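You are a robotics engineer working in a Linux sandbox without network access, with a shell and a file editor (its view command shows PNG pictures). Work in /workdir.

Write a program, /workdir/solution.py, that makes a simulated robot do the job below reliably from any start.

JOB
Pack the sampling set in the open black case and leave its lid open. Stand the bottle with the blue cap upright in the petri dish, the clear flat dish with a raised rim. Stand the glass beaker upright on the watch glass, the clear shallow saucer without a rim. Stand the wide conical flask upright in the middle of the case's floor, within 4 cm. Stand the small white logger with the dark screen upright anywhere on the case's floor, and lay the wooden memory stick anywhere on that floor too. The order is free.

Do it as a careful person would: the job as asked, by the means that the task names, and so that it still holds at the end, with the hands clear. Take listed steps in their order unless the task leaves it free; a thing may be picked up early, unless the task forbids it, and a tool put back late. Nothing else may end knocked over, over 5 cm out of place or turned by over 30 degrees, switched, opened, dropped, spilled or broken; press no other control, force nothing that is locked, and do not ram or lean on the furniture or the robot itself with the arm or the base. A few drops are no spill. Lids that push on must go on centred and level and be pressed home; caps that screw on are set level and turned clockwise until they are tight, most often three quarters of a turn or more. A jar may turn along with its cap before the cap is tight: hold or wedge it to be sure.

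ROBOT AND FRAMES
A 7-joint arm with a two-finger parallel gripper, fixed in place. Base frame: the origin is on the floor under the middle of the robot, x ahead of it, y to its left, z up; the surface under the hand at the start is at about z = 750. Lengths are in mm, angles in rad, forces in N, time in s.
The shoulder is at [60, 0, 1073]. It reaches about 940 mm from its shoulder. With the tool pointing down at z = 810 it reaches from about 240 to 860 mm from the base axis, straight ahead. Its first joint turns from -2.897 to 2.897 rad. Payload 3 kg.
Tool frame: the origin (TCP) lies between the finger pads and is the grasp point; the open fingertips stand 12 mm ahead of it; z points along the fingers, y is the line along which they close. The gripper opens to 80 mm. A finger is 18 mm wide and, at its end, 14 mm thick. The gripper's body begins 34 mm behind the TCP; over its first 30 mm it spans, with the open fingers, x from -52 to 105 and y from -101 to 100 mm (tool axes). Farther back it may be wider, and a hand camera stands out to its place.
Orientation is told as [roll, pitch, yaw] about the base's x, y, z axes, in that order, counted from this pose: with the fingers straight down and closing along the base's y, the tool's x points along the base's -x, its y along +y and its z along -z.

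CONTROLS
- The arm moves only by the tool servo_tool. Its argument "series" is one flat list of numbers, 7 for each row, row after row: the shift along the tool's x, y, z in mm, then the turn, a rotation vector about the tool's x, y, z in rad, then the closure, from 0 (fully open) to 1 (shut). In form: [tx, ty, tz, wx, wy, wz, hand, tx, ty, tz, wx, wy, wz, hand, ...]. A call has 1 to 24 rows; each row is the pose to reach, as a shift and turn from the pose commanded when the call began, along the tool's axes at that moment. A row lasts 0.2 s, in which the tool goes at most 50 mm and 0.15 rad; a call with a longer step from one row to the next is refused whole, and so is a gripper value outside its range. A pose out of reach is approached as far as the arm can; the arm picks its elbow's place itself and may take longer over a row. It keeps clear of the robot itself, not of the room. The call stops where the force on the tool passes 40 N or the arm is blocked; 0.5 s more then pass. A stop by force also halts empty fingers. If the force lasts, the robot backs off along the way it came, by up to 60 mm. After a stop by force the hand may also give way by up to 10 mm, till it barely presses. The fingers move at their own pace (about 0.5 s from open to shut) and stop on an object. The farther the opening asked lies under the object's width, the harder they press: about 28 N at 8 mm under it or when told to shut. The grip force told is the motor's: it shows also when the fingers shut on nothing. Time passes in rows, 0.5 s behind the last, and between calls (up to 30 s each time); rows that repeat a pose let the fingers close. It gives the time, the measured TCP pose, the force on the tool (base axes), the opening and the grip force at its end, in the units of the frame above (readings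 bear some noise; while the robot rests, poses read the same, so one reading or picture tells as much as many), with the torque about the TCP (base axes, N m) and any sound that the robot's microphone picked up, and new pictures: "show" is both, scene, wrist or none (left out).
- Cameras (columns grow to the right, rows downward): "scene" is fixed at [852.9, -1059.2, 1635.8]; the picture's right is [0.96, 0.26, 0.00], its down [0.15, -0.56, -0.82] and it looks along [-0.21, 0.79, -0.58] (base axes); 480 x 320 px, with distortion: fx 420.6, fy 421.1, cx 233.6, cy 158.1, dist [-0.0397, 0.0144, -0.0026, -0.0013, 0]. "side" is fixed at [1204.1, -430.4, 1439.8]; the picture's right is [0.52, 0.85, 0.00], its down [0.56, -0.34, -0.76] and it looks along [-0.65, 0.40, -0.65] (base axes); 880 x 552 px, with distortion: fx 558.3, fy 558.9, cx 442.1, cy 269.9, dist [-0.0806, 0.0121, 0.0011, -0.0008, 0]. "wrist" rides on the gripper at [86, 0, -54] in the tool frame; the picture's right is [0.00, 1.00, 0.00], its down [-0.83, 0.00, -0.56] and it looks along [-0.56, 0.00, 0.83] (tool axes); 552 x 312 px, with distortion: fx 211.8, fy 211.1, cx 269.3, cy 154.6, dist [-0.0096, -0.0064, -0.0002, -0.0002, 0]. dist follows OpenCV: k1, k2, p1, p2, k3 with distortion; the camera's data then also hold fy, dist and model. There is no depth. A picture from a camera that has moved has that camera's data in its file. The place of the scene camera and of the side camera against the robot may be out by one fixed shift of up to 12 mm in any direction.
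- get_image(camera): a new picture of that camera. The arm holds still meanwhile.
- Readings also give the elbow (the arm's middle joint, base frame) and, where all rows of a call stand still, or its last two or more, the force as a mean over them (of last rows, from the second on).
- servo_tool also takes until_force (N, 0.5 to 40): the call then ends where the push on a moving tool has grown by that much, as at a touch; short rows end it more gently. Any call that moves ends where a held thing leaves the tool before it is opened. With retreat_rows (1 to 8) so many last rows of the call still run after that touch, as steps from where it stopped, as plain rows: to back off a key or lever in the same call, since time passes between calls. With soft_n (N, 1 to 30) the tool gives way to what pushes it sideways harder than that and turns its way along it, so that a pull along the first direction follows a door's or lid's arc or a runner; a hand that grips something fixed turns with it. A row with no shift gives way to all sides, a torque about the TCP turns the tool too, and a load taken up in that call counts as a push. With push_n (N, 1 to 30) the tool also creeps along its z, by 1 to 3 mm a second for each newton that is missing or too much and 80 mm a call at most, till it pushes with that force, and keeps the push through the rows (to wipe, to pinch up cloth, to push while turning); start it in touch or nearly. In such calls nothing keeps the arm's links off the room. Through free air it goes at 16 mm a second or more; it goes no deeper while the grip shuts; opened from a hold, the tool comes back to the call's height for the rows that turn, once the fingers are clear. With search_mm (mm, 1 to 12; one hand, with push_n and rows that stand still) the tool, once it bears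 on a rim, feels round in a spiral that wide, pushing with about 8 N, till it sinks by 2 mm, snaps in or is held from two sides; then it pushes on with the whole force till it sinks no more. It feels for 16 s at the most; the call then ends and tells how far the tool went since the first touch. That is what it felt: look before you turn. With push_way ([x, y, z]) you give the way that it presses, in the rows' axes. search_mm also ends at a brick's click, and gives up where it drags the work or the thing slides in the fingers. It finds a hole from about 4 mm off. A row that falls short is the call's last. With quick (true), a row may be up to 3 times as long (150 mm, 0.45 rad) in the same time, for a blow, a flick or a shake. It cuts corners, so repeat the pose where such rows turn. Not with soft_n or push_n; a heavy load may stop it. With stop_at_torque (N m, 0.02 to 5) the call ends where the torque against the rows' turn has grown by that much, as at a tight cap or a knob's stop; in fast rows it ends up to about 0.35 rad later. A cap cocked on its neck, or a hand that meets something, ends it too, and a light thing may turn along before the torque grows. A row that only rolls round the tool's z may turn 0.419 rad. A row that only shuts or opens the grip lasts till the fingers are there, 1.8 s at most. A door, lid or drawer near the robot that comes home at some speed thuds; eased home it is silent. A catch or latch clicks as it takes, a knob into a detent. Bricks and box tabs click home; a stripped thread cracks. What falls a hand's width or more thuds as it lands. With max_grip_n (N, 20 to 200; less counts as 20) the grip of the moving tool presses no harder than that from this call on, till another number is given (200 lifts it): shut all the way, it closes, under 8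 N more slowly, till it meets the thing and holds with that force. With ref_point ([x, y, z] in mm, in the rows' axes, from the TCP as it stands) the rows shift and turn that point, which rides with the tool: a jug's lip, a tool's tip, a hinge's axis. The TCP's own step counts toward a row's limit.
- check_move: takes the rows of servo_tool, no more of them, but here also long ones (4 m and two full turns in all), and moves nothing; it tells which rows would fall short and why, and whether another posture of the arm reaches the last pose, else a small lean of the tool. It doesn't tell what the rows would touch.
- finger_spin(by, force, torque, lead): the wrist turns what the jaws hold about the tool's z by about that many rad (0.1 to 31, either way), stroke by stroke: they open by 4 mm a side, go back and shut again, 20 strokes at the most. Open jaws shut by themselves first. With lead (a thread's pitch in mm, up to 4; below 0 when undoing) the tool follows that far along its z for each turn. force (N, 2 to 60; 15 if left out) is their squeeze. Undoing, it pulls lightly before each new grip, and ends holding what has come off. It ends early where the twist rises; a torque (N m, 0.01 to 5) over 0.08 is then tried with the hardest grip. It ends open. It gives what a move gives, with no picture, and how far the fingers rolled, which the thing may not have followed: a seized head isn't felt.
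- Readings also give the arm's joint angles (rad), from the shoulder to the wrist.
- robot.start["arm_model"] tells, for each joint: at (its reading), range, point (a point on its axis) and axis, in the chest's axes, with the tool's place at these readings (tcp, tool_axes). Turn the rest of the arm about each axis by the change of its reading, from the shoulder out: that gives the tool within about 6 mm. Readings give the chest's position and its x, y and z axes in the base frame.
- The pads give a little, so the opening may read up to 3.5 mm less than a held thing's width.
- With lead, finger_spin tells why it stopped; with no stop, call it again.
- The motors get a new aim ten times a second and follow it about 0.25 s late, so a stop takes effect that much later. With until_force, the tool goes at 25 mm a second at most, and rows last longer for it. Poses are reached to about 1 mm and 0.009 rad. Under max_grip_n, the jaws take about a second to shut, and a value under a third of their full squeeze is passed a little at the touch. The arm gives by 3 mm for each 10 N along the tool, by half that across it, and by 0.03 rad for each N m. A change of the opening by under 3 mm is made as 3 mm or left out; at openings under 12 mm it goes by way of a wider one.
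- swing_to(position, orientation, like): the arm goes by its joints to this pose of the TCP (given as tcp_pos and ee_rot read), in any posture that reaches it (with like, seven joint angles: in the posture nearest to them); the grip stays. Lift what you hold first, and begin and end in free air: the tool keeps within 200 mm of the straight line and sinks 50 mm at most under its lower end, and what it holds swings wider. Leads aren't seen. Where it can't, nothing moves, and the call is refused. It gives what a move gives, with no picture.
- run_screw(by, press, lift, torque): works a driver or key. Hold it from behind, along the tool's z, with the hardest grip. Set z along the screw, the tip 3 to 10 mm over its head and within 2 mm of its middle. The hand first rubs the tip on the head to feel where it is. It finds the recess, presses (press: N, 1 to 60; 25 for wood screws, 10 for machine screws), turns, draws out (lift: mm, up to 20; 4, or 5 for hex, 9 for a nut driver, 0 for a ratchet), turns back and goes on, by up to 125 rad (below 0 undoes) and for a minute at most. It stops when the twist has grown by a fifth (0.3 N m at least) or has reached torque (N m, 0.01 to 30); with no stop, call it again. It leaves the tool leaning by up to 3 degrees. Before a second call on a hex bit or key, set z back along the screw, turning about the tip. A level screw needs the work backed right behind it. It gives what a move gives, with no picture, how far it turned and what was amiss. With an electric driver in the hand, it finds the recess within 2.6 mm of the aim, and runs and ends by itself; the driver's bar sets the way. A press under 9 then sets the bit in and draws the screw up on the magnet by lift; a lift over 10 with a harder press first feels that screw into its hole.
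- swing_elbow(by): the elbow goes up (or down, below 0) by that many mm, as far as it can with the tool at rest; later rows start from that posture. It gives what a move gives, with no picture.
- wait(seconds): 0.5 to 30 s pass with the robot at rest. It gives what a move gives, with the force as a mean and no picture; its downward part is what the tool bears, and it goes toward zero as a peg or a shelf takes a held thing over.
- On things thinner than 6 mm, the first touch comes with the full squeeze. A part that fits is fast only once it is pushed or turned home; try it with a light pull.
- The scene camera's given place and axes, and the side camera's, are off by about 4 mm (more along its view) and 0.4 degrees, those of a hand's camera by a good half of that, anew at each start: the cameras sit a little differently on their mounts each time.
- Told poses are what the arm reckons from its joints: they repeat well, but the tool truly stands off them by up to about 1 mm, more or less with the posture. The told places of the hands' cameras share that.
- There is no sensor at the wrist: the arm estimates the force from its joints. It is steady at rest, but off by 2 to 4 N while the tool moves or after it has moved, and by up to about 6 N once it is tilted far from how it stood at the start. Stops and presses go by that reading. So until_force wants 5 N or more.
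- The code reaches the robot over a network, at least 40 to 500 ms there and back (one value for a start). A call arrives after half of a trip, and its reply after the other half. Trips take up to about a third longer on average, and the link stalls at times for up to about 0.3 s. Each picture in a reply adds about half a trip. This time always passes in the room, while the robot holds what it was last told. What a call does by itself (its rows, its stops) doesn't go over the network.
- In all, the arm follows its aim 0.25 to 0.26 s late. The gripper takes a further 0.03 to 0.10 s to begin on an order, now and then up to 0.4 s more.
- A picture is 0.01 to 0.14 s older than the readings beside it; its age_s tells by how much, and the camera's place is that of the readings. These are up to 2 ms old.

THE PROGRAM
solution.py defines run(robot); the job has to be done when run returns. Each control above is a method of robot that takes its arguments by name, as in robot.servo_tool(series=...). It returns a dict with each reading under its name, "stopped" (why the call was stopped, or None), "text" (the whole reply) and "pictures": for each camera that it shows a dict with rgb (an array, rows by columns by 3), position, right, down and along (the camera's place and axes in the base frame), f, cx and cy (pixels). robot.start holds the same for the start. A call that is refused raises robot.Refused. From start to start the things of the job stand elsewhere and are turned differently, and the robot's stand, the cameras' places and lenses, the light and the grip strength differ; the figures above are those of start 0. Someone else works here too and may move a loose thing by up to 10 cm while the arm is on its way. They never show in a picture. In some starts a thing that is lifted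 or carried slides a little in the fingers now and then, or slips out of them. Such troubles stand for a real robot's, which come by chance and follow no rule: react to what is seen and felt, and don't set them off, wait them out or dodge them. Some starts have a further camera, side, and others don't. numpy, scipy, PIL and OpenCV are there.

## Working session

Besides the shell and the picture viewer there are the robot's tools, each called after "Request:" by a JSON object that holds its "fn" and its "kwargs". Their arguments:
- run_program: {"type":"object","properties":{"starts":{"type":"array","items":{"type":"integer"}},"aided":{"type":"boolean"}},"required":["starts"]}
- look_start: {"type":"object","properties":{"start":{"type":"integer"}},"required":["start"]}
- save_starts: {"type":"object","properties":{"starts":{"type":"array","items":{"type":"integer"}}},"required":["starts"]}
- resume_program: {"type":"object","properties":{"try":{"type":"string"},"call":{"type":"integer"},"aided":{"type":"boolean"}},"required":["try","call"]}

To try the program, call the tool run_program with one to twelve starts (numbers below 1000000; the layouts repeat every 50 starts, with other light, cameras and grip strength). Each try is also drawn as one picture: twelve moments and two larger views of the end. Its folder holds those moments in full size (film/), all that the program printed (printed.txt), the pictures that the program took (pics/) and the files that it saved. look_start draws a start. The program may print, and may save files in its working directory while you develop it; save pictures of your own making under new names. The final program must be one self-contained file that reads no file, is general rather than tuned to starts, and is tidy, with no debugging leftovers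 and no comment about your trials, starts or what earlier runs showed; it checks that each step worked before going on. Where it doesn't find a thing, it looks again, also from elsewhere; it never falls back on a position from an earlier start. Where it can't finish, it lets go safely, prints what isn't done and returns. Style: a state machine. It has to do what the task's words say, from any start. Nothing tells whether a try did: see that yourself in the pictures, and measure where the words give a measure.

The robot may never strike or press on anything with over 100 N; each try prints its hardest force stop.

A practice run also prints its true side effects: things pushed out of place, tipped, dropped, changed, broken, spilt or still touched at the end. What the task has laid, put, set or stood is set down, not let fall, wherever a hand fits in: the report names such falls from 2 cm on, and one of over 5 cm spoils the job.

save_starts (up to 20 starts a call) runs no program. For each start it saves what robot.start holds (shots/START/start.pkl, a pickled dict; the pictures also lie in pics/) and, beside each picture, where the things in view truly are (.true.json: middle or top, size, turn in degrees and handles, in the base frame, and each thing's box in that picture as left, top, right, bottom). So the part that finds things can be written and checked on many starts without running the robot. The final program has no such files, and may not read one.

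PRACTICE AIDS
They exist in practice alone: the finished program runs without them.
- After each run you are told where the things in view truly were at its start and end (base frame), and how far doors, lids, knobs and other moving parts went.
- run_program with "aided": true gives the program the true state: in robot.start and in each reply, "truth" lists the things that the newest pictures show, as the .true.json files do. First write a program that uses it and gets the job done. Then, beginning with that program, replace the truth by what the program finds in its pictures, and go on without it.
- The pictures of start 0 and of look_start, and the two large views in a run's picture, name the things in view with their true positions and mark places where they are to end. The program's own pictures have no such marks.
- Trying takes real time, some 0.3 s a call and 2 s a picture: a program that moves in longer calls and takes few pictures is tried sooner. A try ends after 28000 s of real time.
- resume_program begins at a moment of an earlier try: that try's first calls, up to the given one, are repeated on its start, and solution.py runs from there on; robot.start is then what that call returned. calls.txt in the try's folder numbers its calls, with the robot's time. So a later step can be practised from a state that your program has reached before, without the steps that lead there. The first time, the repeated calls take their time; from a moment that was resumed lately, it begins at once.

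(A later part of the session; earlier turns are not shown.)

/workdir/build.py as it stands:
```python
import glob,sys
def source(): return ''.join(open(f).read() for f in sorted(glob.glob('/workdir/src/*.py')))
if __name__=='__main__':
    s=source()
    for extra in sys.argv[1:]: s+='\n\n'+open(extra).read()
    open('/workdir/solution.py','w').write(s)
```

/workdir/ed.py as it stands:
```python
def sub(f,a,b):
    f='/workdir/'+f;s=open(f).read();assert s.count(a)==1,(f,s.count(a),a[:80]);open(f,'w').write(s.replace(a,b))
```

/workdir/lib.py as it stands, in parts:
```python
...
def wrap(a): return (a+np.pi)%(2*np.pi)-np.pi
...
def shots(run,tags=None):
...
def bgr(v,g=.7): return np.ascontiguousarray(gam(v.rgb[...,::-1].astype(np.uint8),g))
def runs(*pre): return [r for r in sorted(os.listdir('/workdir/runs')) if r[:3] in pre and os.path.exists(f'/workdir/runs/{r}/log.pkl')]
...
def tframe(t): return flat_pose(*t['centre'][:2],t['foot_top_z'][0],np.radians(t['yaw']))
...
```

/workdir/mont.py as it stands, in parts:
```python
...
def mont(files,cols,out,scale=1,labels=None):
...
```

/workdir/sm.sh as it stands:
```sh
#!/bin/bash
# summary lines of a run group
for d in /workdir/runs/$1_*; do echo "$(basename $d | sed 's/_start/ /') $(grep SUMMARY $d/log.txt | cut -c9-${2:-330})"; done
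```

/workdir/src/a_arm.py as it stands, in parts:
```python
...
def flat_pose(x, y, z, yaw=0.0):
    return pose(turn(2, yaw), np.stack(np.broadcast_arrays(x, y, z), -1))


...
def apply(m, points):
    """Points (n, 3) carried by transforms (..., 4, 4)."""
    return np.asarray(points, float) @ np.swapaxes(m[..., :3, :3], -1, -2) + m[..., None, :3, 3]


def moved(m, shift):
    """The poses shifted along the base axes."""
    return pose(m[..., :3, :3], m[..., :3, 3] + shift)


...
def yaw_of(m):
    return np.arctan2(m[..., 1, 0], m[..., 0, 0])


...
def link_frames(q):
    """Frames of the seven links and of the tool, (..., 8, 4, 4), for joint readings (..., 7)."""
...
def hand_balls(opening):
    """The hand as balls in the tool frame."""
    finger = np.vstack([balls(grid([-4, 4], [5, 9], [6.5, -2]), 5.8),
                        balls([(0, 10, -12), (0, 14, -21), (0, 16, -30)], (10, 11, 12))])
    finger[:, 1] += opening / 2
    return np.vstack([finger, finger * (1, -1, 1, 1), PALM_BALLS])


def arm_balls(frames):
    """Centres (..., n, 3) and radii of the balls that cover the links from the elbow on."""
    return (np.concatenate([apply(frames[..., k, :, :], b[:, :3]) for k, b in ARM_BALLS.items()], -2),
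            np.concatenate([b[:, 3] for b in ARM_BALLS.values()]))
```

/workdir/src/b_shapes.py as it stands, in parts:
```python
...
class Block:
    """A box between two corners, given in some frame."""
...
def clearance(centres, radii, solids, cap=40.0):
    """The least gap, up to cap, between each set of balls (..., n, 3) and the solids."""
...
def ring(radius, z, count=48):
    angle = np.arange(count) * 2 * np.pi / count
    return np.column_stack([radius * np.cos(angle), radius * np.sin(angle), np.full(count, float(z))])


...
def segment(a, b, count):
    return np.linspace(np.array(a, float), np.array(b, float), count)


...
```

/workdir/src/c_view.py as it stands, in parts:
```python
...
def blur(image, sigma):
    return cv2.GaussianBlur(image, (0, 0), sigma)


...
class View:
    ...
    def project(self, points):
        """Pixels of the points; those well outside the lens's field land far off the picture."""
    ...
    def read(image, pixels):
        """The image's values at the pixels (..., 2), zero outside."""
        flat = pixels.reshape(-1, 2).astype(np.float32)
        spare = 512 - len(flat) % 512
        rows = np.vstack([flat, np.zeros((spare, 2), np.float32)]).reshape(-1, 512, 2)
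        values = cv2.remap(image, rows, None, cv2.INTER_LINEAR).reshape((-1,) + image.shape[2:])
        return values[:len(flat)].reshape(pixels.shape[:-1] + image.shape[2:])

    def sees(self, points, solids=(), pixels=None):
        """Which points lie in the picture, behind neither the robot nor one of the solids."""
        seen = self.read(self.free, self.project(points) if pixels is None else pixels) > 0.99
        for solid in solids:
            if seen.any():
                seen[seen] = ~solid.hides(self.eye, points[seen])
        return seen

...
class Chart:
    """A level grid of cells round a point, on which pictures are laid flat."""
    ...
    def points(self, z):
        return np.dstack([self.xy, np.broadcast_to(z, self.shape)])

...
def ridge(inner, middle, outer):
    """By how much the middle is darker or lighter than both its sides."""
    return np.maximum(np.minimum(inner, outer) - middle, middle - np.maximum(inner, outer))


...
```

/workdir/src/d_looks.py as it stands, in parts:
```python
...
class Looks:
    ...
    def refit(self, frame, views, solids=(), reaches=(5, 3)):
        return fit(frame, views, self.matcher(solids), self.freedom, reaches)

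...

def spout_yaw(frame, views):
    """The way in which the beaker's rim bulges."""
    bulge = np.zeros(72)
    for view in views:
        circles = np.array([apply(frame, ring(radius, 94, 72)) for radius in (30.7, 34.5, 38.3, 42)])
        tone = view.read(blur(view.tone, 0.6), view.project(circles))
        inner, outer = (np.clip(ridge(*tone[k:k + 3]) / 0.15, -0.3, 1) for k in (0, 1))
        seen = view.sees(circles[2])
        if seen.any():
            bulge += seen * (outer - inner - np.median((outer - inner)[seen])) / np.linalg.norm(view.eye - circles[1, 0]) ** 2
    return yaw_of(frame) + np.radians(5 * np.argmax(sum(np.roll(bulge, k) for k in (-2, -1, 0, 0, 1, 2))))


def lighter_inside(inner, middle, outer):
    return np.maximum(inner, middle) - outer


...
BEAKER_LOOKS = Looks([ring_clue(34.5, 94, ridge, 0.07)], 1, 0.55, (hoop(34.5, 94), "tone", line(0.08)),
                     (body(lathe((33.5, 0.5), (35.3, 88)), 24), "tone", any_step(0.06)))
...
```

Request:
{"fn": "run_program", "kwargs": {"starts": [101,103,104,109,113,114,115,119], "aided": true}}

```text
start 101: the program ran to its end; ended at 234 s after 140 calls; force stops 0; side effects: none; picture: runs/009_start101/film.png
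truly, at the start (base frame, mm): wooden memory stick middle [435.0, 613.0, 851.0], turned -150.0 degrees; tool case top [601.0, 72.0, 754.0], turned 95.0 degrees; room logger middle [653.0, 617.0, 884.0], turned -167.0 degrees; water bottle middle [398.0, 90.0, 818.0], turned 151.0 degrees; petri dish middle [542.0, -24.0, 761.0], turned -175.0 degrees; lab beaker middle [319.0, 225.0, 797.0], turned 11.0 degrees; watch glass middle [525.0, 155.0, 759.0], turned -175.0 degrees; conical flask middle [500.0, -181.0, 822.0], turned 38.0 degrees; cap middle [398.0, 90.0, 879.0], turned 151.0 degrees; tool case lid middle [464.0, 59.0, 933.0], turned to 100.0 degrees (shut 0.0, open 100.0); space key middle [355.0, 424.0, 771.0], slid to -0.0 (shut 0.0, open 3.0); letter b key middle [352.0, 443.0, 771.0], slid to -0.0 (shut 0.0, open 3.0); letter n key middle [371.0, 444.0, 771.0], slid to -0.0 (shut 0.0, open 3.0); letter v key middle [333.0, 443.0, 771.0], slid to -0.0 (shut 0.0, open 3.0); second alt key middle [426.0, 426.0, 771.0], slid to -0.0 (shut 0.0, open 3.0); letter m key middle [390.0, 444.0, 771.0], slid to -0.0 (shut 0.0, open 3.0)
truly, at the end (base frame, mm): wooden memory stick middle [642.0, 156.0, 759.0], turned 81.0 degrees; tool case top [601.0, 72.0, 754.0], turned 95.0 degrees; room logger middle [657.0, -3.0, 792.0], turned 50.0 degrees; water bottle middle [398.0, 90.0, 818.0], turned 151.0 degrees; petri dish middle [542.0, -24.0, 761.0], turned -175.0 degrees; lab beaker middle [525.0, 157.0, 811.0], turned -115.0 degrees; watch glass middle [525.0, 155.0, 759.0], turned -175.0 degrees; conical flask middle [600.0, 72.0, 826.0], turned 58.0 degrees; small black box middle [745.0, 221.0, 792.0], turned -85.0 degrees; tool case lid middle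 [463.0, 59.0, 933.0], turned to 100.0 degrees (shut 0.0, open 100.0); black box lid middle [761.0, 222.0, 794.0], turned -85.0 degrees; logger key middle [657.0, -3.0, 831.0], slid to -0.0 (shut 0.0, open 2.0); tool case middle [601.0, 72.0, 770.0], turned 95.0 degrees; cap middle [398.0, 90.0, 879.0], turned 151.0 degrees; vial cap middle [850.0, 197.0, 782.0], turned 0.0 degrees; vial cap middle [850.0, 154.0, 782.0], turned 0.0 degrees
truly, parts that move: tool case lid turns from 0 (shut) to 100 (open) degrees: 100 at the start, 100 to 100 on the way, 100 at the end; space key slides from 0 (shut) to 3 (open) mm: -0 at the start, -0 to -0 on the way, -0 at the end; letter b key slides from 0 (shut) to 3 (open) mm: -0 at the start, -0 to -0 on the way, -0 at the end; letter n key slides from 0 (shut) to 3 (open) mm: -0 at the start, -0 to -0 on the way, -0 at the end; letter v key slides from 0 (shut) to 3 (open) mm: -0 at the start, -0 to -0 on the way, -0 at the end; second alt key slides from 0 (shut) to 3 (open) mm: -0 at the start, -0 to -0 on the way, -0 at the end; letter m key slides from 0 (shut) to 3 (open) mm: -0 at the start, -0 to -0 on the way, -0 at the end; chromatograph standby key slides from 0 (shut) to 2 (open) mm: -0 at the start, -0 to -0 on the way, -0 at the end
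Not done: bottle

start 103: the program ran to its end; ended at 203 s after 118 calls; force stops 0; side effects: none; picture: runs/009_start103/film.png
truly, at the start (base frame, mm): wooden memory stick middle [728.0, 195.0, 851.0], turned -56.0 degrees; tool case top [544.0, -233.0, 754.0], turned -135.0 degrees; room logger middle [912.0, 29.0, 884.0], turned 9.0 degrees; water bottle middle [344.0, -160.0, 818.0], turned -96.0 degrees; petri dish middle [656.0, -217.0, 761.0], turned -45.0 degrees; lab beaker middle [360.0, -7.0, 797.0], turned 82.0 degrees; watch glass middle [529.0, -345.0, 759.0], turned -45.0 degrees; conical flask middle [302.0, -404.0, 822.0], turned 56.0 degrees; cap middle [344.0, -160.0, 879.0], turned -96.0 degrees; space key middle [551.0, 120.0, 771.0], slid to -0.0 (shut 0.0, open 3.0); tool case lid middle [642.0, -330.0, 933.0], turned to 100.0 degrees (shut 0.0, open 100.0); second alt key middle [603.0, 71.0, 771.0], slid to -0.0 (shut 0.0, open 3.0); sys key middle [620.0, 54.0, 771.0], slid to -0.0 (shut 0.0, open 3.0); tool case middle [544.0, -233.0, 770.0], turned -135.0 degrees; menu key middle [637.0, 38.0, 771.0], slid to -0.0 (shut 0.0, open 3.0); letter n key middle [576.0, 122.0, 771.0], slid to -0.0 (shut 0.0, open 3.0)
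truly, at the end (base frame, mm): wooden memory stick middle [567.0, -144.0, 759.0], turned -105.0 degrees; tool case top [544.0, -233.0, 754.0], turned -135.0 degrees; room logger middle [442.0, -246.0, 792.0], turned -179.0 degrees; water bottle middle [654.0, -219.0, 826.0], turned 114.0 degrees; petri dish middle [656.0, -217.0, 761.0], turned -45.0 degrees; lab beaker middle [530.0, -345.0, 811.0], turned -162.0 degrees; watch glass middle [529.0, -345.0, 759.0], turned -45.0 degrees; conical flask middle [545.0, -235.0, 826.0], turned 27.0 degrees; logger key middle [442.0, -246.0, 831.0], slid to -0.0 (shut 0.0, open 2.0); tool case lid middle [642.0, -330.0, 933.0], turned to 100.0 degrees (shut 0.0, open 100.0); cap middle [654.0, -219.0, 886.0], turned 114.0 degrees; tool case middle [544.0, -233.0, 770.0], turned -135.0 degrees; small black box middle [686.0, -307.0, 792.0], turned -135.0 degrees; black box lid middle [695.0, -315.0, 793.0], turned -135.0 degrees; left key middle [675.0, 2.0, 771.0], slid to -0.0 (shut 0.0, open 3.0); down key middle [688.0, -11.0, 771.0], slid to -0.0 (shut 0.0, open 3.0)
truly, parts that move: space key slides from 0 (shut) to 3 (open) mm: -0 at the start, -0 to -0 on the way, -0 at the end; tool case lid turns from 0 (shut) to 100 (open) degrees: 100 at the start, 100 to 100 on the way, 100 at the end; second alt key slides from 0 (shut) to 3 (open) mm: -0 at the start, -0 to -0 on the way, -0 at the end; sys key slides from 0 (shut) to 3 (open) mm: -0 at the start, -0 to -0 on the way, -0 at the end; menu key slides from 0 (shut) to 3 (open) mm: -0 at the start, -0 to -0 on the way, -0 at the end; letter n key slides from 0 (shut) to 3 (open) mm: -0 at the start, -0 to -0 on the way, -0 at the end; alt key slides from 0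 (shut) to 3 (open) mm: -0 at the start, -0 to -0 on the way, -0 at the end; fn key slides from 0 (shut) to 3 (open) mm: -0 at the start, -0 to -0 on the way, -0 at the end
All five things are packed.

start 104: the program ran to its end; ended at 176 s after 117 calls; force stops 0; side effects: none; picture: runs/009_start104/film.png
truly, at the start (base frame, mm): wooden memory stick middle [726.0, 206.0, 851.0], turned 148.0 degrees; tool case top [544.0, -233.0, 754.0], turned -135.0 degrees; room logger middle [916.0, 34.0, 884.0], turned 23.0 degrees; water bottle middle [385.0, -128.0, 818.0], turned -109.0 degrees; petri dish middle [656.0, -217.0, 761.0], turned -45.0 degrees; lab beaker middle [471.0, -16.0, 797.0], turned -81.0 degrees; watch glass middle [529.0, -345.0, 759.0], turned -45.0 degrees; conical flask middle [259.0, -438.0, 822.0], turned -100.0 degrees; cap middle [385.0, -128.0, 879.0], turned -109.0 degrees; tool case lid middle [642.0, -330.0, 933.0], turned to 100.0 degrees (shut 0.0, open 100.0); tool case middle [544.0, -233.0, 770.0], turned -135.0 degrees
truly, at the end (base frame, mm): wooden memory stick middle [568.0, -143.0, 759.0], turned 75.0 degrees; tool case top [544.0, -233.0, 754.0], turned -135.0 degrees; room logger middle [466.0, -244.0, 792.0], turned 105.0 degrees; water bottle middle [656.0, -218.0, 826.0], turned 101.0 degrees; petri dish middle [656.0, -217.0, 761.0], turned -45.0 degrees; lab beaker middle [529.0, -346.0, 811.0], turned 59.0 degrees; watch glass middle [529.0, -345.0, 759.0], turned -45.0 degrees; conical flask middle [546.0, -234.0, 826.0], turned -55.0 degrees; logger key middle [466.0, -244.0, 831.0], slid to -0.0 (shut 0.0, open 2.0); tool case lid middle [642.0, -330.0, 933.0], turned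 to 100.0 degrees (shut 0.0, open 100.0); cap middle [656.0, -218.0, 886.0], turned 101.0 degrees; tool case middle [544.0, -233.0, 770.0], turned -135.0 degrees; small black box middle [686.0, -307.0, 792.0], turned -135.0 degrees; black box lid middle [695.0, -315.0, 793.0], turned -135.0 degrees; vial cap middle [710.0, -421.0, 782.0], turned -45.0 degrees; vial cap middle [740.0, -390.0, 782.0], turned -45.0 degrees
truly, parts that move: tool case lid turns from 0 (shut) to 100 (open) degrees: 100 at the start, 100 to 100 on the way, 100 at the end; space key slides from 0 (shut) to 3 (open) mm: -0 at the start, -0 to -0 on the way, -0 at the end; second alt key slides from 0 (shut) to 3 (open) mm: -0 at the start, -0 to -0 on the way, -0 at the end; sys key slides from 0 (shut) to 3 (open) mm: -0 at the start, -0 to -0 on the way, -0 at the end; letter n key slides from 0 (shut) to 3 (open) mm: -0 at the start, -0 to -0 on the way, -0 at the end; letter m key slides from 0 (shut) to 3 (open) mm: -0 at the start, -0 to -0 on the way, -0 at the end; alt key slides from 0 (shut) to 3 (open) mm: -0 at the start, -0 to -0 on the way, -0 at the end; pad zero key slides from 0 (shut) to 3 (open) mm: -0 at the start, -0 to -0 on the way, -0 at the end
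All five things are packed.

start 109: the program ran to its end; ended at 191 s after 129 calls; force stops 0; side effects: none; picture: runs/009_start109/film.png
truly, at the start (base frame, mm): wooden memory stick middle [724.0, 208.0, 851.0], turned -69.0 degrees; tool case top [544.0, -233.0, 754.0], turned -135.0 degrees; room logger middle [944.0, 77.0, 884.0], turned -57.0 degrees; water bottle middle [257.0, -235.0, 818.0], turned 22.0 degrees; petri dish middle [656.0, -218.0, 761.0], turned -45.0 degrees; lab beaker middle [409.0, 40.0, 797.0], turned -179.0 degrees; watch glass middle [529.0, -345.0, 759.0], turned -45.0 degrees; conical flask middle [305.0, -499.0, 822.0], turned 173.0 degrees; cap middle [257.0, -235.0, 879.0], turned 22.0 degrees; tool case lid middle [642.0, -331.0, 933.0], turned to 100.0 degrees (shut 0.0, open 100.0); tool case middle [544.0, -233.0, 770.0], turned -135.0 degrees; 10 mm spanner middle [682.0, -295.0, 842.0], turned 47.0 degrees; small black box middle [686.0, -307.0, 792.0], turned -135.0 degrees; black box lid middle [695.0, -315.0, 793.0], turned -135.0 degrees; second ctrl key middle [654.0, 21.0, 771.0], slid to -0.0 (shut 0.0, open 3.0); menu key middle [637.0, 38.0, 771.0], slid to -0.0 (shut 0.0, open 3.0)
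truly, at the end (base frame, mm): wooden memory stick middle [568.0, -143.0, 759.0], turned -105.0 degrees; tool case top [544.0, -233.0, 754.0], turned -135.0 degrees; room logger middle [454.0, -280.0, 792.0], turned -45.0 degrees; water bottle middle [655.0, -218.0, 826.0], turned -112.0 degrees; petri dish middle [656.0, -218.0, 761.0], turned -45.0 degrees; lab beaker middle [527.0, -345.0, 811.0], turned -19.0 degrees; watch glass middle [529.0, -345.0, 759.0], turned -45.0 degrees; conical flask middle [540.0, -229.0, 826.0], turned -157.0 degrees; logger key middle [454.0, -280.0, 831.0], slid to -0.0 (shut 0.0, open 2.0); tool case lid middle [642.0, -331.0, 933.0], turned to 100.0 degrees (shut 0.0, open 100.0); cap middle [655.0, -218.0, 886.0], turned -112.0 degrees; tool case middle [544.0, -233.0, 770.0], turned -135.0 degrees; 10 mm spanner middle [682.0, -295.0, 842.0], turned 47.0 degrees; small black box middle [686.0, -307.0, 792.0], turned -135.0 degrees; black box lid middle [695.0, -315.0, 793.0], turned -135.0 degrees; left key middle [675.0, 2.0, 771.0], slid to -0.0 (shut 0.0, open 3.0)
truly, parts that move: tool case lid turns from 0 (shut) to 100 (open) degrees: 100 at the start, 100 to 100 on the way, 100 at the end; second ctrl key slides from 0 (shut) to 3 (open) mm: -0 at the start, -0 to -0 on the way, -0 at the end; menu key slides from 0 (shut) to 3 (open) mm: -0 at the start, -0 to -0 on the way, -0 at the end; space key slides from 0 (shut) to 3 (open) mm: -0 at the start, -0 to -0 on the way, -0 at the end; alt key slides from 0 (shut) to 3 (open) mm: -0 at the start, -0 to -0 on the way, -0 at the end; second alt key slides from 0 (shut) to 3 (open) mm: -0 at the start, -0 to -0 on the way, -0 at the end; fn key slides from 0 (shut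) to 3 (open) mm: -0 at the start, -0 to -0 on the way, -0 at the end; letter b key slides from 0 (shut) to 3 (open) mm: -0 at the start, -0 to -0 on the way, -0 at the end
All five things are packed.

start 113: the program ran to its end; ended at 192 s after 112 calls; force stops 0; side effects: none; picture: runs/009_start113/film.png
truly, at the start (base frame, mm): wooden memory stick middle [449.0, 728.0, 851.0], turned 13.0 degrees; tool case top [650.0, 220.0, 754.0], turned -90.0 degrees; room logger middle [695.0, 660.0, 884.0], turned -139.0 degrees; water bottle middle [368.0, 128.0, 818.0], turned -28.0 degrees; petri dish middle [718.0, 310.0, 761.0], turned 0.0 degrees; lab beaker middle [412.0, 293.0, 797.0], turned -106.0 degrees; watch glass middle [718.0, 130.0, 759.0], turned 0.0 degrees; conical flask middle [595.0, -80.0, 822.0], turned -37.0 degrees; cap middle [368.0, 128.0, 879.0], turned -28.0 degrees
truly, at the end (base frame, mm): wooden memory stick middle [569.0, 235.0, 759.0], turned -180.0 degrees; tool case top [650.0, 220.0, 754.0], turned -90.0 degrees; room logger middle [602.0, 140.0, 792.0], turned 120.0 degrees; water bottle middle [716.0, 310.0, 826.0], turned 167.0 degrees; petri dish middle [718.0, 310.0, 761.0], turned 0.0 degrees; lab beaker middle [717.0, 128.0, 811.0], turned 64.0 degrees; watch glass middle [718.0, 130.0, 759.0], turned 0.0 degrees; conical flask middle [651.0, 220.0, 826.0], turned -6.0 degrees; logger key middle [602.0, 140.0, 831.0], slid to -0.0 (shut 0.0, open 2.0); tool case lid middle [788.0, 220.0, 933.0], turned to 100.0 degrees (shut 0.0, open 100.0); cap middle [716.0, 310.0, 886.0], turned 167.0 degrees; tool case middle [650.0, 220.0, 770.0], turned -90.0 degrees; 10 mm spanner middle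 [790.0, 274.0, 842.0], turned 92.0 degrees; small black box middle [802.0, 268.0, 792.0], turned -90.0 degrees; black box lid middle [814.0, 268.0, 793.0], turned -90.0 degrees; left key middle [576.0, 478.0, 771.0], slid to -0.0 (shut 0.0, open 3.0)
truly, parts that move: tool case lid turns from 0 (shut) to 100 (open) degrees: 100 at the start, 100 to 100 on the way, 100 at the end; space key slides from 0 (shut) to 3 (open) mm: -0 at the start, -0 to -0 on the way, -0 at the end; second alt key slides from 0 (shut) to 3 (open) mm: -0 at the start, -0 to -0 on the way, -0 at the end; sys key slides from 0 (shut) to 3 (open) mm: -0 at the start, -0 to -0 on the way, -0 at the end; alt key slides from 0 (shut) to 3 (open) mm: -0 at the start, -0 to -0 on the way, -0 at the end; menu key slides from 0 (shut) to 3 (open) mm: -0 at the start, -0 to -0 on the way, -0 at the end; logger key slides from 0 (shut) to 2 (open) mm: -0 at the start, -0 to -0 on the way, -0 at the end; prt key slides from 0 (shut) to 3 (open) mm: -0 at the start, -0 to -0 on the way, -0 at the end
All five things are packed.

start 114: the program ran to its end; ended at 229 s after 139 calls; force stops 0; side effects: none; picture: runs/009_start114/film.png
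truly, at the start (base frame, mm): wooden memory stick middle [451.0, 664.0, 851.0], turned -43.0 degrees; tool case top [693.0, 81.0, 754.0], turned -60.0 degrees; room logger middle [663.0, 660.0, 884.0], turned -95.0 degrees; water bottle middle [382.0, 129.0, 818.0], turned -28.0 degrees; petri dish middle [706.0, 193.0, 761.0], turned 30.0 degrees; lab beaker middle [446.0, 262.0, 797.0], turned 155.0 degrees; watch glass middle [797.0, 38.0, 759.0], turned 30.0 degrees; conical flask middle [389.0, 6.0, 822.0], turned 9.0 degrees; cap middle [382.0, 129.0, 879.0], turned -28.0 degrees; tool case lid middle [812.0, 151.0, 933.0], turned to 100.0 degrees (shut 0.0, open 100.0); tool case middle [693.0, 81.0, 770.0], turned -60.0 degrees
truly, at the end (base frame, mm): wooden memory stick middle [672.0, -8.0, 759.0], turned -119.0 degrees; tool case top [693.0, 81.0, 754.0], turned -60.0 degrees; room logger middle [612.0, 125.0, 792.0], turned -135.0 degrees; water bottle middle [704.0, 191.0, 826.0], turned 168.0 degrees; petri dish middle [706.0, 193.0, 761.0], turned 30.0 degrees; lab beaker middle [797.0, 35.0, 811.0], turned 76.0 degrees; watch glass middle [797.0, 38.0, 759.0], turned 30.0 degrees; conical flask middle [695.0, 81.0, 826.0], turned -51.0 degrees; logger key middle [612.0, 125.0, 831.0], slid to -0.0 (shut 0.0, open 2.0); tool case lid middle [812.0, 151.0, 933.0], turned to 100.0 degrees (shut 0.0, open 100.0); cap middle [704.0, 191.0, 886.0], turned 168.0 degrees; tool case middle [693.0, 81.0, 770.0], turned -60.0 degrees; small black box middle [797.0, 271.0, 792.0], turned -85.0 degrees; vial cap middle [900.0, 204.0, 782.0], turned 0.0 degrees; black box lid middle [813.0, 272.0, 794.0], turned -85.0 degrees; vial cap middle [900.0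, 247.0, 782.0], turned 0.0 degrees
truly, parts that move: tool case lid turns from 0 (shut) to 100 (open) degrees: 100 at the start, 100 to 100 on the way, 100 at the end; space key slides from 0 (shut) to 3 (open) mm: -0 at the start, -0 to -0 on the way, -0 at the end; second alt key slides from 0 (shut) to 3 (open) mm: -0 at the start, -0 to -0 on the way, -0 at the end; alt key slides from 0 (shut) to 3 (open) mm: -0 at the start, -0 to -0 on the way, -0 at the end; sys key slides from 0 (shut) to 3 (open) mm: -0 at the start, -0 to -0 on the way, -0 at the end; letter n key slides from 0 (shut) to 3 (open) mm: -0 at the start, -0 to -0 on the way, -0 at the end; letter b key slides from 0 (shut) to 3 (open) mm: -0 at the start, -0 to -0 on the way, -0 at the end; letter m key slides from 0 (shut) to 3 (open) mm: -0 at the start, -0 to -0 on the way, -0 at the end
All five things are packed.

start 115: the program ran to its end; ended at 213 s after 123 calls; force stops 0; side effects: none; picture: runs/009_start115/film.png
truly, at the start (base frame, mm): wooden memory stick middle [862.0, 131.0, 851.0], turned -50.0 degrees; tool case top [612.0, -276.0, 754.0], turned -179.0 degrees; room logger middle [969.0, 16.0, 884.0], turned 126.0 degrees; water bottle middle [375.0, -110.0, 818.0], turned -2.0 degrees; petri dish middle [704.0, -342.0, 761.0], turned -89.0 degrees; lab beaker middle [478.0, 40.0, 797.0], turned -127.0 degrees; watch glass middle [524.0, -346.0, 759.0], turned -89.0 degrees; conical flask middle [345.0, -373.0, 822.0], turned 34.0 degrees; chromatograph plus key middle [298.0, 329.0, 974.0], slid to -0.0 (shut 0.0, open 2.0); cap middle [375.0, -110.0, 879.0], turned -2.0 degrees; ctrl key middle [536.0, 202.0, 771.0], slid to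 -0.0 (shut 0.0, open 3.0); fn key middle [553.0, 185.0, 771.0], slid to -0.0 (shut 0.0, open 3.0); shift key middle [549.0, 215.0, 771.0], slid to -0.0 (shut 0.0, open 3.0); alt key middle [570.0, 169.0, 771.0], slid to -0.0 (shut 0.0, open 3.0); backslash key middle [565.0, 201.0, 771.0], slid to -0.0 (shut 0.0, open 3.0); letter z key middle [578.0, 187.0, 771.0], slid to -0.0 (shut 0.0, open 3.0)
truly, at the end (base frame, mm): wooden memory stick middle [692.0, -226.0, 759.0], turned 16.0 degrees; tool case top [612.0, -276.0, 754.0], turned -179.0 degrees; room logger middle [515.0, -231.0, 792.0], turned -88.0 degrees; water bottle middle [704.0, -341.0, 826.0], turned 164.0 degrees; petri dish middle [704.0, -342.0, 761.0], turned -89.0 degrees; lab beaker middle [522.0, -347.0, 811.0], turned 60.0 degrees; watch glass middle [524.0, -346.0, 759.0], turned -89.0 degrees; conical flask middle [613.0, -269.0, 826.0], turned 35.0 degrees; logger key middle [515.0, -231.0, 831.0], slid to -0.0 (shut 0.0, open 2.0); cap middle [704.0, -341.0, 886.0], turned 164.0 degrees; tool case lid middle [615.0, -414.0, 933.0], turned to 100.0 degrees (shut 0.0, open 100.0); tool case middle [612.0, -276.0, 770.0], turned -179.0 degrees; 10 mm spanner middle [667.0, -435.0, 753.0], turned 10.0 degrees; left key middle [745.0, 2.0, 771.0], slid to -0.0 (shut 0.0, open 3.0); down key middle [759.0, -11.0, 771.0], slid to -0.0 (shut 0.0, open 3.0); second ctrl key middle [725.0, 21.0, 771.0], slid to -0.0 (shut 0.0, open 3.0)
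truly, parts that move: chromatograph plus key slides from 0 (shut) to 2 (open) mm: -0 at the start, -0 to -0 on the way, -0 at the end; ctrl key slides from 0 (shut) to 3 (open) mm: -0 at the start, -0 to -0 on the way, -0 at the end; fn key slides from 0 (shut) to 3 (open) mm: -0 at the start, -0 to -0 on the way, -0 at the end; shift key slides from 0 (shut) to 3 (open) mm: -0 at the start, -0 to -0 on the way, -0 at the end; alt key slides from 0 (shut) to 3 (open) mm: -0 at the start, -0 to -0 on the way, -0 at the end; backslash key slides from 0 (shut) to 3 (open) mm: -0 at the start, -0 to -0 on the way, -0 at the end; letter z key slides from 0 (shut) to 3 (open) mm: -0 at the start, -0 to -0 on the way, -0 at the end; chromatograph standby key slides from 0 (shut) to 2 (open) mm: -0 at the start, -0 to -0 on the way, -0 at the end
All five things are packed.

start 119: the program ran to its end; ended at 218 s after 139 calls; force stops 0; side effects: ferrule box lid was pushed out of place; picture: runs/009_start119/film.png
truly, at the start (base frame, mm): wooden memory stick middle [802.0, 209.0, 851.0], turned -23.0 degrees; tool case top [547.0, -379.0, 754.0], turned 45.0 degrees; room logger middle [962.0, 54.0, 884.0], turned 142.0 degrees; water bottle middle [446.0, -78.0, 818.0], turned 136.0 degrees; petri dish middle [436.0, -395.0, 761.0], turned 135.0 degrees; lab beaker middle [542.0, -41.0, 797.0], turned -34.0 degrees; watch glass middle [563.0, -267.0, 759.0], turned 135.0 degrees; conical flask middle [306.0, -462.0, 822.0], turned 60.0 degrees; cap middle [446.0, -78.0, 879.0], turned 136.0 degrees; tool case lid middle [450.0, -281.0, 933.0], turned to 100.0 degrees (shut 0.0, open 100.0); second alt key middle [673.0, 71.0, 771.0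], slid to -0.0 (shut 0.0, open 3.0); space key middle [622.0, 120.0, 771.0], slid to -0.0 (shut 0.0, open 3.0); sys key middle [691.0, 54.0, 771.0], slid to -0.0 (shut 0.0, open 3.0); menu key middle [708.0, 38.0, 771.0], slid to -0.0 (shut 0.0, open 3.0); letter m key middle [661.0, 109.0, 771.0], slid to -0.0 (shut 0.0, open 3.0); comma key middle [675.0, 96.0, 771.0], slid to -0.0 (shut 0.0, open 3.0)
truly, at the end (base frame, mm): wooden memory stick middle [536.0, -482.0, 759.0], turned -30.0 degrees; tool case top [547.0, -379.0, 754.0], turned 45.0 degrees; room logger middle [628.0, -322.0, 792.0], turned 45.0 degrees; water bottle middle [435.0, -396.0, 826.0], turned -118.0 degrees; petri dish middle [436.0, -395.0, 761.0], turned 135.0 degrees; lab beaker middle [563.0, -266.0, 811.0], turned -105.0 degrees; watch glass middle [563.0, -267.0, 759.0], turned 135.0 degrees; conical flask middle [547.0, -380.0, 826.0], turned 90.0 degrees; logger key middle [628.0, -322.0, 831.0], slid to -0.0 (shut 0.0, open 2.0); black box lid middle [772.0, -321.0, 805.0], turned -77.0 degrees; small black box middle [767.0, -323.0, 794.0], turned -76.0 degrees; tool case lid middle [450.0, -281.0, 933.0], turned to 100.0 degrees (shut 0.0, open 100.0); vial cap middle [795.0, -420.0, 782.0], turned -49.0 degrees; tool case middle [547.0, -379.0, 770.0], turned 45.0 degrees; cap middle [435.0, -396.0, 886.0], turned -118.0 degrees; sample vial middle [795.0, -420.0, 768.0], turned -49.0 degrees
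truly, parts that move: tool case lid turns from 0 (shut) to 100 (open) degrees: 100 at the start, 100 to 100 on the way, 100 at the end; second alt key slides from 0 (shut) to 3 (open) mm: -0 at the start, -0 to -0 on the way, -0 at the end; space key slides from 0 (shut) to 3 (open) mm: -0 at the start, -0 to -0 on the way, -0 at the end; sys key slides from 0 (shut) to 3 (open) mm: -0 at the start, -0 to -0 on the way, -0 at the end; menu key slides from 0 (shut) to 3 (open) mm: -0 at the start, -0 to -0 on the way, -0 at the end; letter m key slides from 0 (shut) to 3 (open) mm: -0 at the start, -0 to -0 on the way, -0 at the end; comma key slides from 0 (shut) to 3 (open) mm: -0 at the start, -0 to -0 on the way, -0 at the end; chromatograph standby key slides from 0 (shut) to 2 (open) mm: -0 at the start, -0 to -0 on the way, -0 at the end
All five things are packed.
```

```bash
cd /workdir; ./sm.sh 009; grep -h "MOVED\|box" runs/009_start119/log.txt | cut -c1-200; grep -h "relocate" -B3 runs/009*/log.txt | grep confirm | cut -c1-150
```

```text
009 101 woo log bea2 bot184!BAD(z750,t0) fla1 431s calls141 moved sample vial 43 t0 @survey ; moved sample vial 43 t0 @survey ; relocate beaker; relocate beaker; moved lab beaker 56 t0 @approach beaker; relocate beaker; relocate beaker; noplan bottle; noplan bottle
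009 103 woo log bea1 bot3 fla2 405s calls119 spout-77; moved conical flask 67 t0 @approach flask; relocate flask
009 104 woo log bea1 bot1 fla2 343s calls118 relocate beaker; spout76
009 109 woo log bea2 bot1 fla6 369s calls130 relocate beaker; relocate beaker; relocate beaker; spout169
009 113 woo log bea2 bot2 fla1 372s calls113 spout-34
009 114 woo log bea3 bot3 fla2 430s calls140 relocate logger; relocate flask
009 115 woo log bea2 bot1 fla7 404s calls124 relocate beaker
009 119 woo log bea1 bot1 fla1 430s calls140 moved small black box 37 t32 @carry stick; moved black box lid 21 t32 @carry stick; moved sample vial 7 t0 @carry stick; moved sample vial 44 t2 @carry logger; moved small black box 9 t26 @set_down logger; moved black box lid 8 t26 @set_down logger; relocate beaker; spout49; moved lab
  box 0.44 [] [([763.0, -295.0, 813.0], 84), ([775.0, -308.0, 815.0], 90)]
  MOVED small black box [ 763. -295.  813.] [ 759. -328.  797.] 32
  MOVED black box lid [ 775. -308.  815.] [ 765. -325.  807.] 32
  MOVED sample vial [ 781. -421.  768.] [ 786. -426.  768.] 0
  MOVED sample vial [ 786. -426.  768.] [ 817. -395.  769.] 2
  MOVED small black box [ 759. -328.  797.] [ 767. -324.  794.] 26
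  MOVED black box lid [ 765. -325.  807.] [ 772. -321.  805.] 26
  MOVED lab beaker [542. -41. 797.] [596. -91. 797.] 0
  MOVED sample vial [ 817. -395.  769.] [ 795. -420.  768.] 0
SUMMARY woo log bea1 bot1 fla1 430s calls140 moved small black box 37 t32 @carry stick; moved black box lid 21 t32 @carry stick; moved sample vial 7 t0 @carry stick; moved sample vial 44 t2 @carry log
  confirm beaker False 0.40 shift 0.1 single e[ 1.5 -0.9] z0 now e[ 1.6 -1. ] z0 spout 169
  confirm beaker False 0.41 shift 1.1 single e[ 1.2 -0.5] z0 now e[2.  0.3] z0 spout 169
  confirm beaker False 0.15 shift 0.8 single e[-18.6  52.4] z0 now e[-19.3  52. ] z0 spout 21
  confirm beaker False 0.41 shift 0.8 single e[1.  0.2] z0 now e[1.8 0.3] z0 spout 171
  confirm flask False 0.14 shift 3.5 single e[-11.4 -69.3] z0 now e[ -9.  -66.7] z0 
  confirm beaker False 0.41 shift 2.5 single e[-0.4 -0.4] z0 now e[-0.2 -2.9] z0 spout -99
  confirm beaker False 0.41 shift 1.6 single e[-0.7 -0.3] z0 now e[-1.5  1.1] z0 spout -1
  confirm beaker False 0.42 shift 1.3 single e[-0.4 -1.2] z0 now e[-1.7 -0.8] z0 spout -1
  confirm beaker False 0.39 shift 1.1 single e[-0.6 -0.7] z0 now e[-1.6 -0.3] z0 spout -1
  confirm logger False 0.77 shift 3.5 single e[-0.6 -2.6] z0 y-180 now e[-1.   0.8] z0 y-179 
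  confirm flask False 0.58 shift 3.1 single e[ 0.6 -1. ] z0 now e[-2.1  0.6] z0 
  confirm beaker False 0.41 shift 1.0 single e[-0.5 -1. ] z0 now e[ 0.4 -1.5] z0 spout -53
  confirm beaker False 0.40 shift 0.6 single e[ 0.9 -0.1] z0 now e[ 1.1 -0.7] z0 spout -146
  confirm beaker False 0.14 shift 1.6 single e[-51.5  49.1] z0 now e[-53.   49.8] z0 spout 50
  confirm beaker False 0.41 shift 0.6 single e[ 1.3 -0.2] z0 now e[ 1.3 -0.7] z0 spout -145
```

View /workdir/runs/009_start119/film.png

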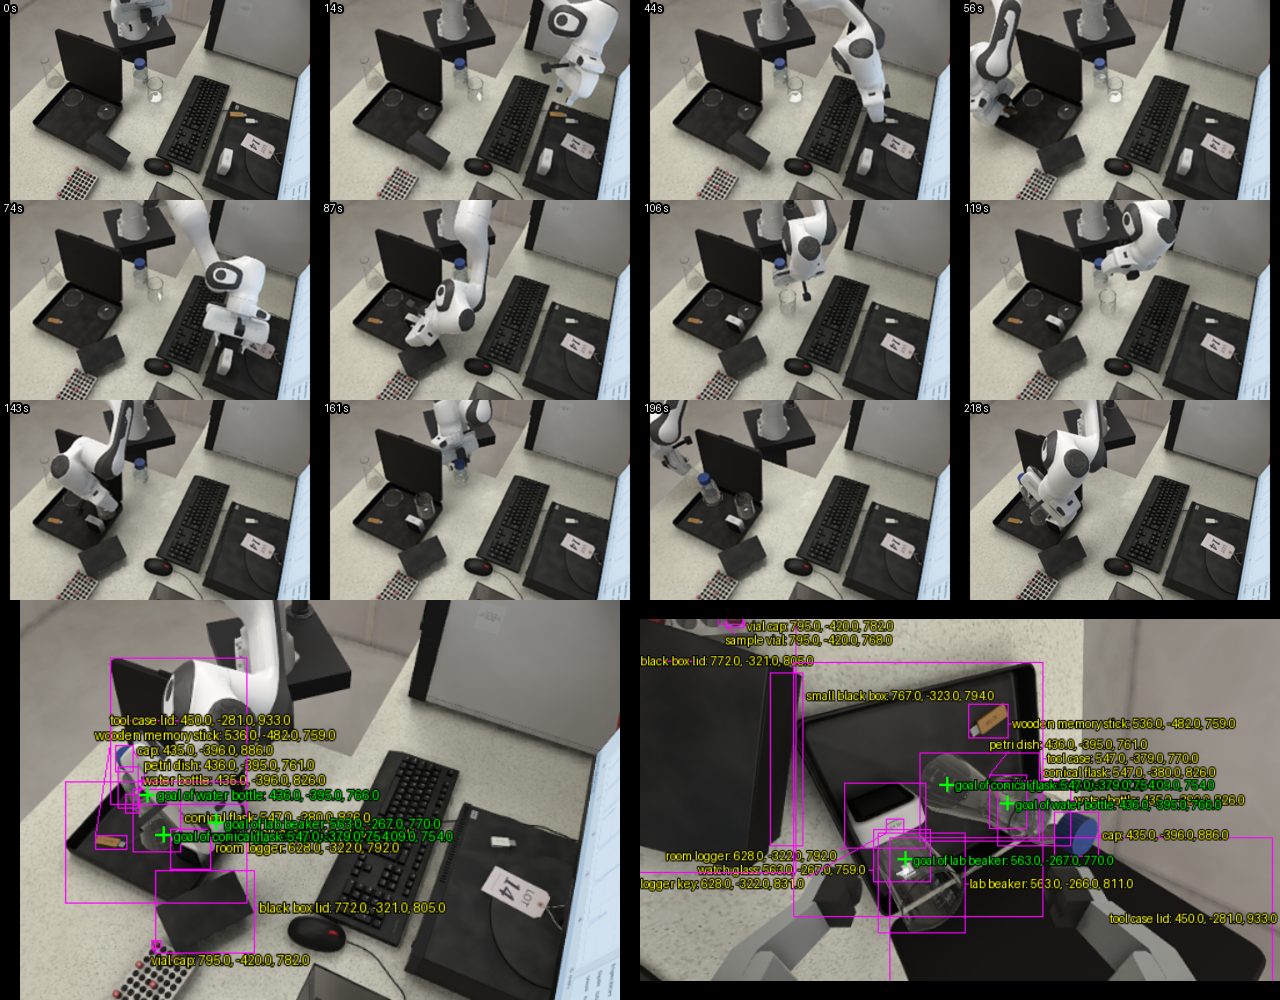

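```bash
cd /workdir && grep -A12 "^carry stick" runs/009_start119/log.txt | cut -c1-170; python - <<'E'
from lib import *
log=pickle.load(open('runs/009_start119/log.pkl','rb'))
B=Block((-76,-26,-44),(76,26,44),flat_pose(766,-298,813,np.radians(-48)))
q=None
for n,(name,a,r,tag) in enumerate(log[:60]):
    if 'joint angles' in r:
        q2=np.array(r['joint angles'])
        if q is not None:
            F=link_frames(segment(q,q2,30));hb=hand_balls(r['opening']);g=clearance(apply(F[:,7],hb[:,:3]),hb[:,3],[B],200).min();g2=clearance(*arm_balls(F),[B],200).min()
            if min(g,g2)<120: print(n,tag,name,round(g),round(g2),r['time'])
        q=q2
    for t in r.get('truth',[]):
        if t['name']=='small black box' and n<45 and name!='servo_tool': print('  ',n,t['centre'],t['tilt'],t['yaw'],end='')
E
```

```text
carry stick
    27 swing 54 [796.5, -32.2, 930.2] [0.9, 0.8, 3.4] 19.9 42.4  
    28 swing 56 [537.2, -480.3, 841.2] [-1.6, -1.7, 4.0] 19.9 41.8  
  MOVED small black box [ 763. -295.  813.] [ 759. -328.  797.] 32
  MOVED black box lid [ 775. -308.  815.] [ 765. -325.  807.] 32
    29 pic [537.0, -480.0, 831.0] [826.0, 837.0] -30.0 0
  MOVED sample vial [ 781. -421.  768.] [ 786. -426.  768.] 0
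set_down stick
    30 servo 59 [535.5, -481.4, 788.4] [-2.1, 0.8, 1.4] 19.9 41.9  
    31 pic [536.0, -481.0, 778.0] [773.0, 783.0] -30.0 0
    32 servo 63 [536.2, -482.1, 769.5] [-1.1, 0.7, 1.6] 19.9 42.0 stopped in row 15: the force on the tool changed by as much as was asked; the commanded pose now lie 
    33 servo 64 [536.7, -481.0, 769.4] [-1.2, 0.1, 1.2] 40.0 0.0  
    34 servo 66 [522.6, -504.5, 829.3] [0.7, -0.9, 0.2] 40.0 0.1  
   11 [763.0, -295.0, 813.0] 84 -138.0   12 [763.0, -295.0, 813.0] 84 -138.0   13 [763.0, -295.0, 813.0] 84 -138.0   14 [763.0, -295.0, 813.0] 84 -138.0   15 [763.0, -295.0, 813.0] 84 -138.0   16 [763.0, -295.0, 813.0] 84 -138.0   17 [763.0, -295.0, 813.0] 84 -138.0   18 [763.0, -295.0, 813.0] 84 -138.0   19 [763.0, -295.0, 813.0] 84 -138.020 approach stick swing_to 64 168 44.1
27 carry stick swing_to 110 198 53.6
28 carry stick swing_to 5 99 56.1
   28 [759.0, -328.0, 797.0] 32 -79.0   29 [759.0, -328.0, 797.0] 32 -79.0   31 [759.0, -328.0, 797.0] 32 -79.0   35 [759.0, -328.0, 797.0] 32 -79.037 approach logger swing_to 49 143 70.3
   37 [759.0, -328.0, 797.0] 32 -79.045 carry logger swing_to 14 63 82.8
47 set_down logger servo_tool -17 9 84.8
49 set_down logger servo_tool -17 3 86.7
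50 set_down logger servo_tool -17 2 88.5
51 set_down logger servo_tool -18 2 90.3
53 examine beaker swing_to -9 47 92.5
```

```bash
cd /workdir && cat > t11.py <<'E'
from lib import *
ims=[];lab=[];raw=[]
for run in runs(*sys.argv[1:]):
    S=[s for s in shots(run,['examine beaker'])]
    for sh in S[-1:]:
        t=sh['truth'].get('lab beaker')
        if not t: continue
        F=tframe(t);F=moved(F,F[:3,0]*1.7);v=sh['view'];F,a=BEAKER_LOOKS.refit(F,[v])
        ch=Chart(F[:2,3],55,.5);P=ch.points(F[2,3]+94);P=apply(F,(P-F[:3,3]).reshape(-1,3)).reshape(P.shape)
        im=v.read(bgr(v,1),v.project(P));ims.append(cv2.normalize(im,None,0,255,cv2.NORM_MINMAX));lab.append(f'{run[-3:]} {np.degrees(wrap(spout_yaw(F,[v])-yaw_of(F)-np.pi)):.0f} {a:.2f} {(v.eye-F[:3,3])[2]:.0f}')
mont(ims,4,'v/a.png',1,lab)
E
python t11.py 009
```

```text
(no output)
```

View /workdir/v/a.png

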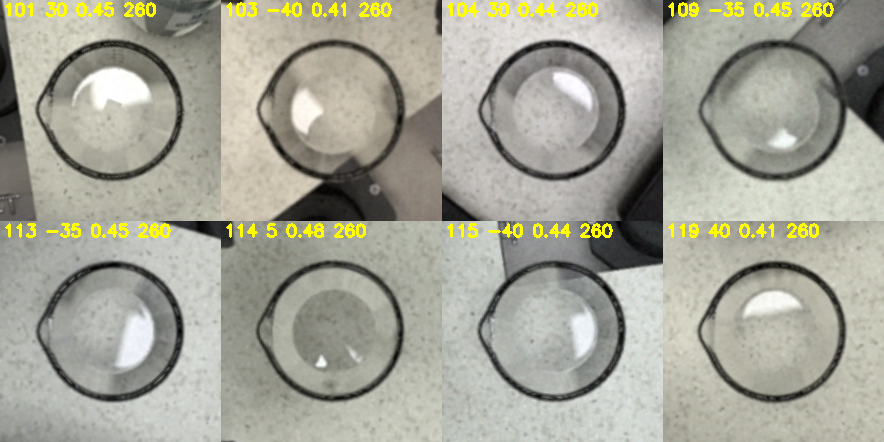

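```bash
cd /workdir && python - <<'E'
s=open('src/d_looks.py').read()
a=s.index('def spout_yaw');b=s.index('def lighter_inside')
s=s[:a]+'''def spout_yaw(frame, views):
    """The way in which the beaker's rim bulges."""
    bulge = 3.6 * np.exp(-((np.arange(-6, 7) / 3.2) ** 2))
    score = np.zeros(72)
    for view in views:
        radii = np.arange(28, 45, 0.5)
        tone = view.read(blur(view.tone, 0.6), view.project(np.array([apply(frame, ring(r, 94, 72)) for r in radii])))
        lines = ridge(tone[:-12], tone[6:-6], tone[12:]).clip(0)
        lines *= view.sees(apply(frame, ring(36, 94, 72))) / (lines.max(0) + 0.05)
        for k, out in zip(range(-6, 7), bulge):
            score += np.roll(lines[7 + round(2 * out)] - lines[7], -k)
    return yaw_of(frame) + np.radians(5 * np.argmax(score))


'''+s[b:]
open('src/d_looks.py','w').write(s)
E
cat > t12.py <<'E'
from lib import *
o={}
for run in runs('006','007','008','009'):
    for sh in shots(run,['examine beaker','beaker pre','approach beaker','relocate beaker','survey ','bench']):
        t=sh['truth'].get('lab beaker')
        if not t: continue
        F=tframe(t);F=moved(F,F[:3,0]*1.7);v=sh['view'];F,a=BEAKER_LOOKS.refit(F,[v])
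        if a>.3: o.setdefault(sh['tag'],[]).append(round(np.degrees(wrap(spout_yaw(F,[v])-yaw_of(F)-np.pi))))
for k,v in o.items(): print(k,*v)
E
python t12.py
```

```text
bench 95 20 -160 5 0 160 -10 5 -100 5 -5 -180 -25 -180 -20 5 -110 40 0 0
beaker pre 30 -180 5 -5 10 -115 0 5 5 -95 -175 35
survey  -10 -155 0 -20 -30 -10 -100 0 -5 30 -145 -60 0 10 -150 -5 10 5 145 0 5 0 -15 -5 -55 115 -5 -15 -15 -120 -5 80 70 15 -180 0 10 40 -5 65 -65 90 -180
approach beaker 0 35 5 10 -5 5 120 80 170 65 5 80
examine beaker 35 35 35 15 15 -70 20 20 20 20 15 15 20 15 15 15 15 15 15 15
relocate beaker -5 -15 -5 -10 0 -20 0 5 -150 5 -5 5 -5 5 -5 5 60 0 5 10 0 5 5 15
```

```bash
cd /workdir && cat > t13.py <<'E'
from lib import *
ims=[]
for run in runs('009'):
    for sh in shots(run,['examine beaker'])[-1:]:
        t=sh['truth'].get('lab beaker');F=tframe(t);F=moved(F,F[:3,0]*1.7);v=sh['view'];F,a=BEAKER_LOOKS.refit(F,[v])
        radii=np.arange(28,45,.5);tone=v.read(blur(v.tone,.6),v.project(np.array([apply(F,ring(r,94,72)) for r in radii])))
        lines=ridge(tone[:-12],tone[6:-6],tone[12:]).clip(0);se=v.sees(apply(F,ring(36,94,72)));lines*=se/(lines.max(0)+.05)
        im=np.vstack([tone/tone.max(),lines]);ims.append(cv2.cvtColor(cv2.resize((im*255).astype(np.uint8),None,fx=3,fy=3,interpolation=0),cv2.COLOR_GRAY2BGR))
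mont(ims,4,'v/a.png',1)
E
python t13.py
```

```text
(no output)
```

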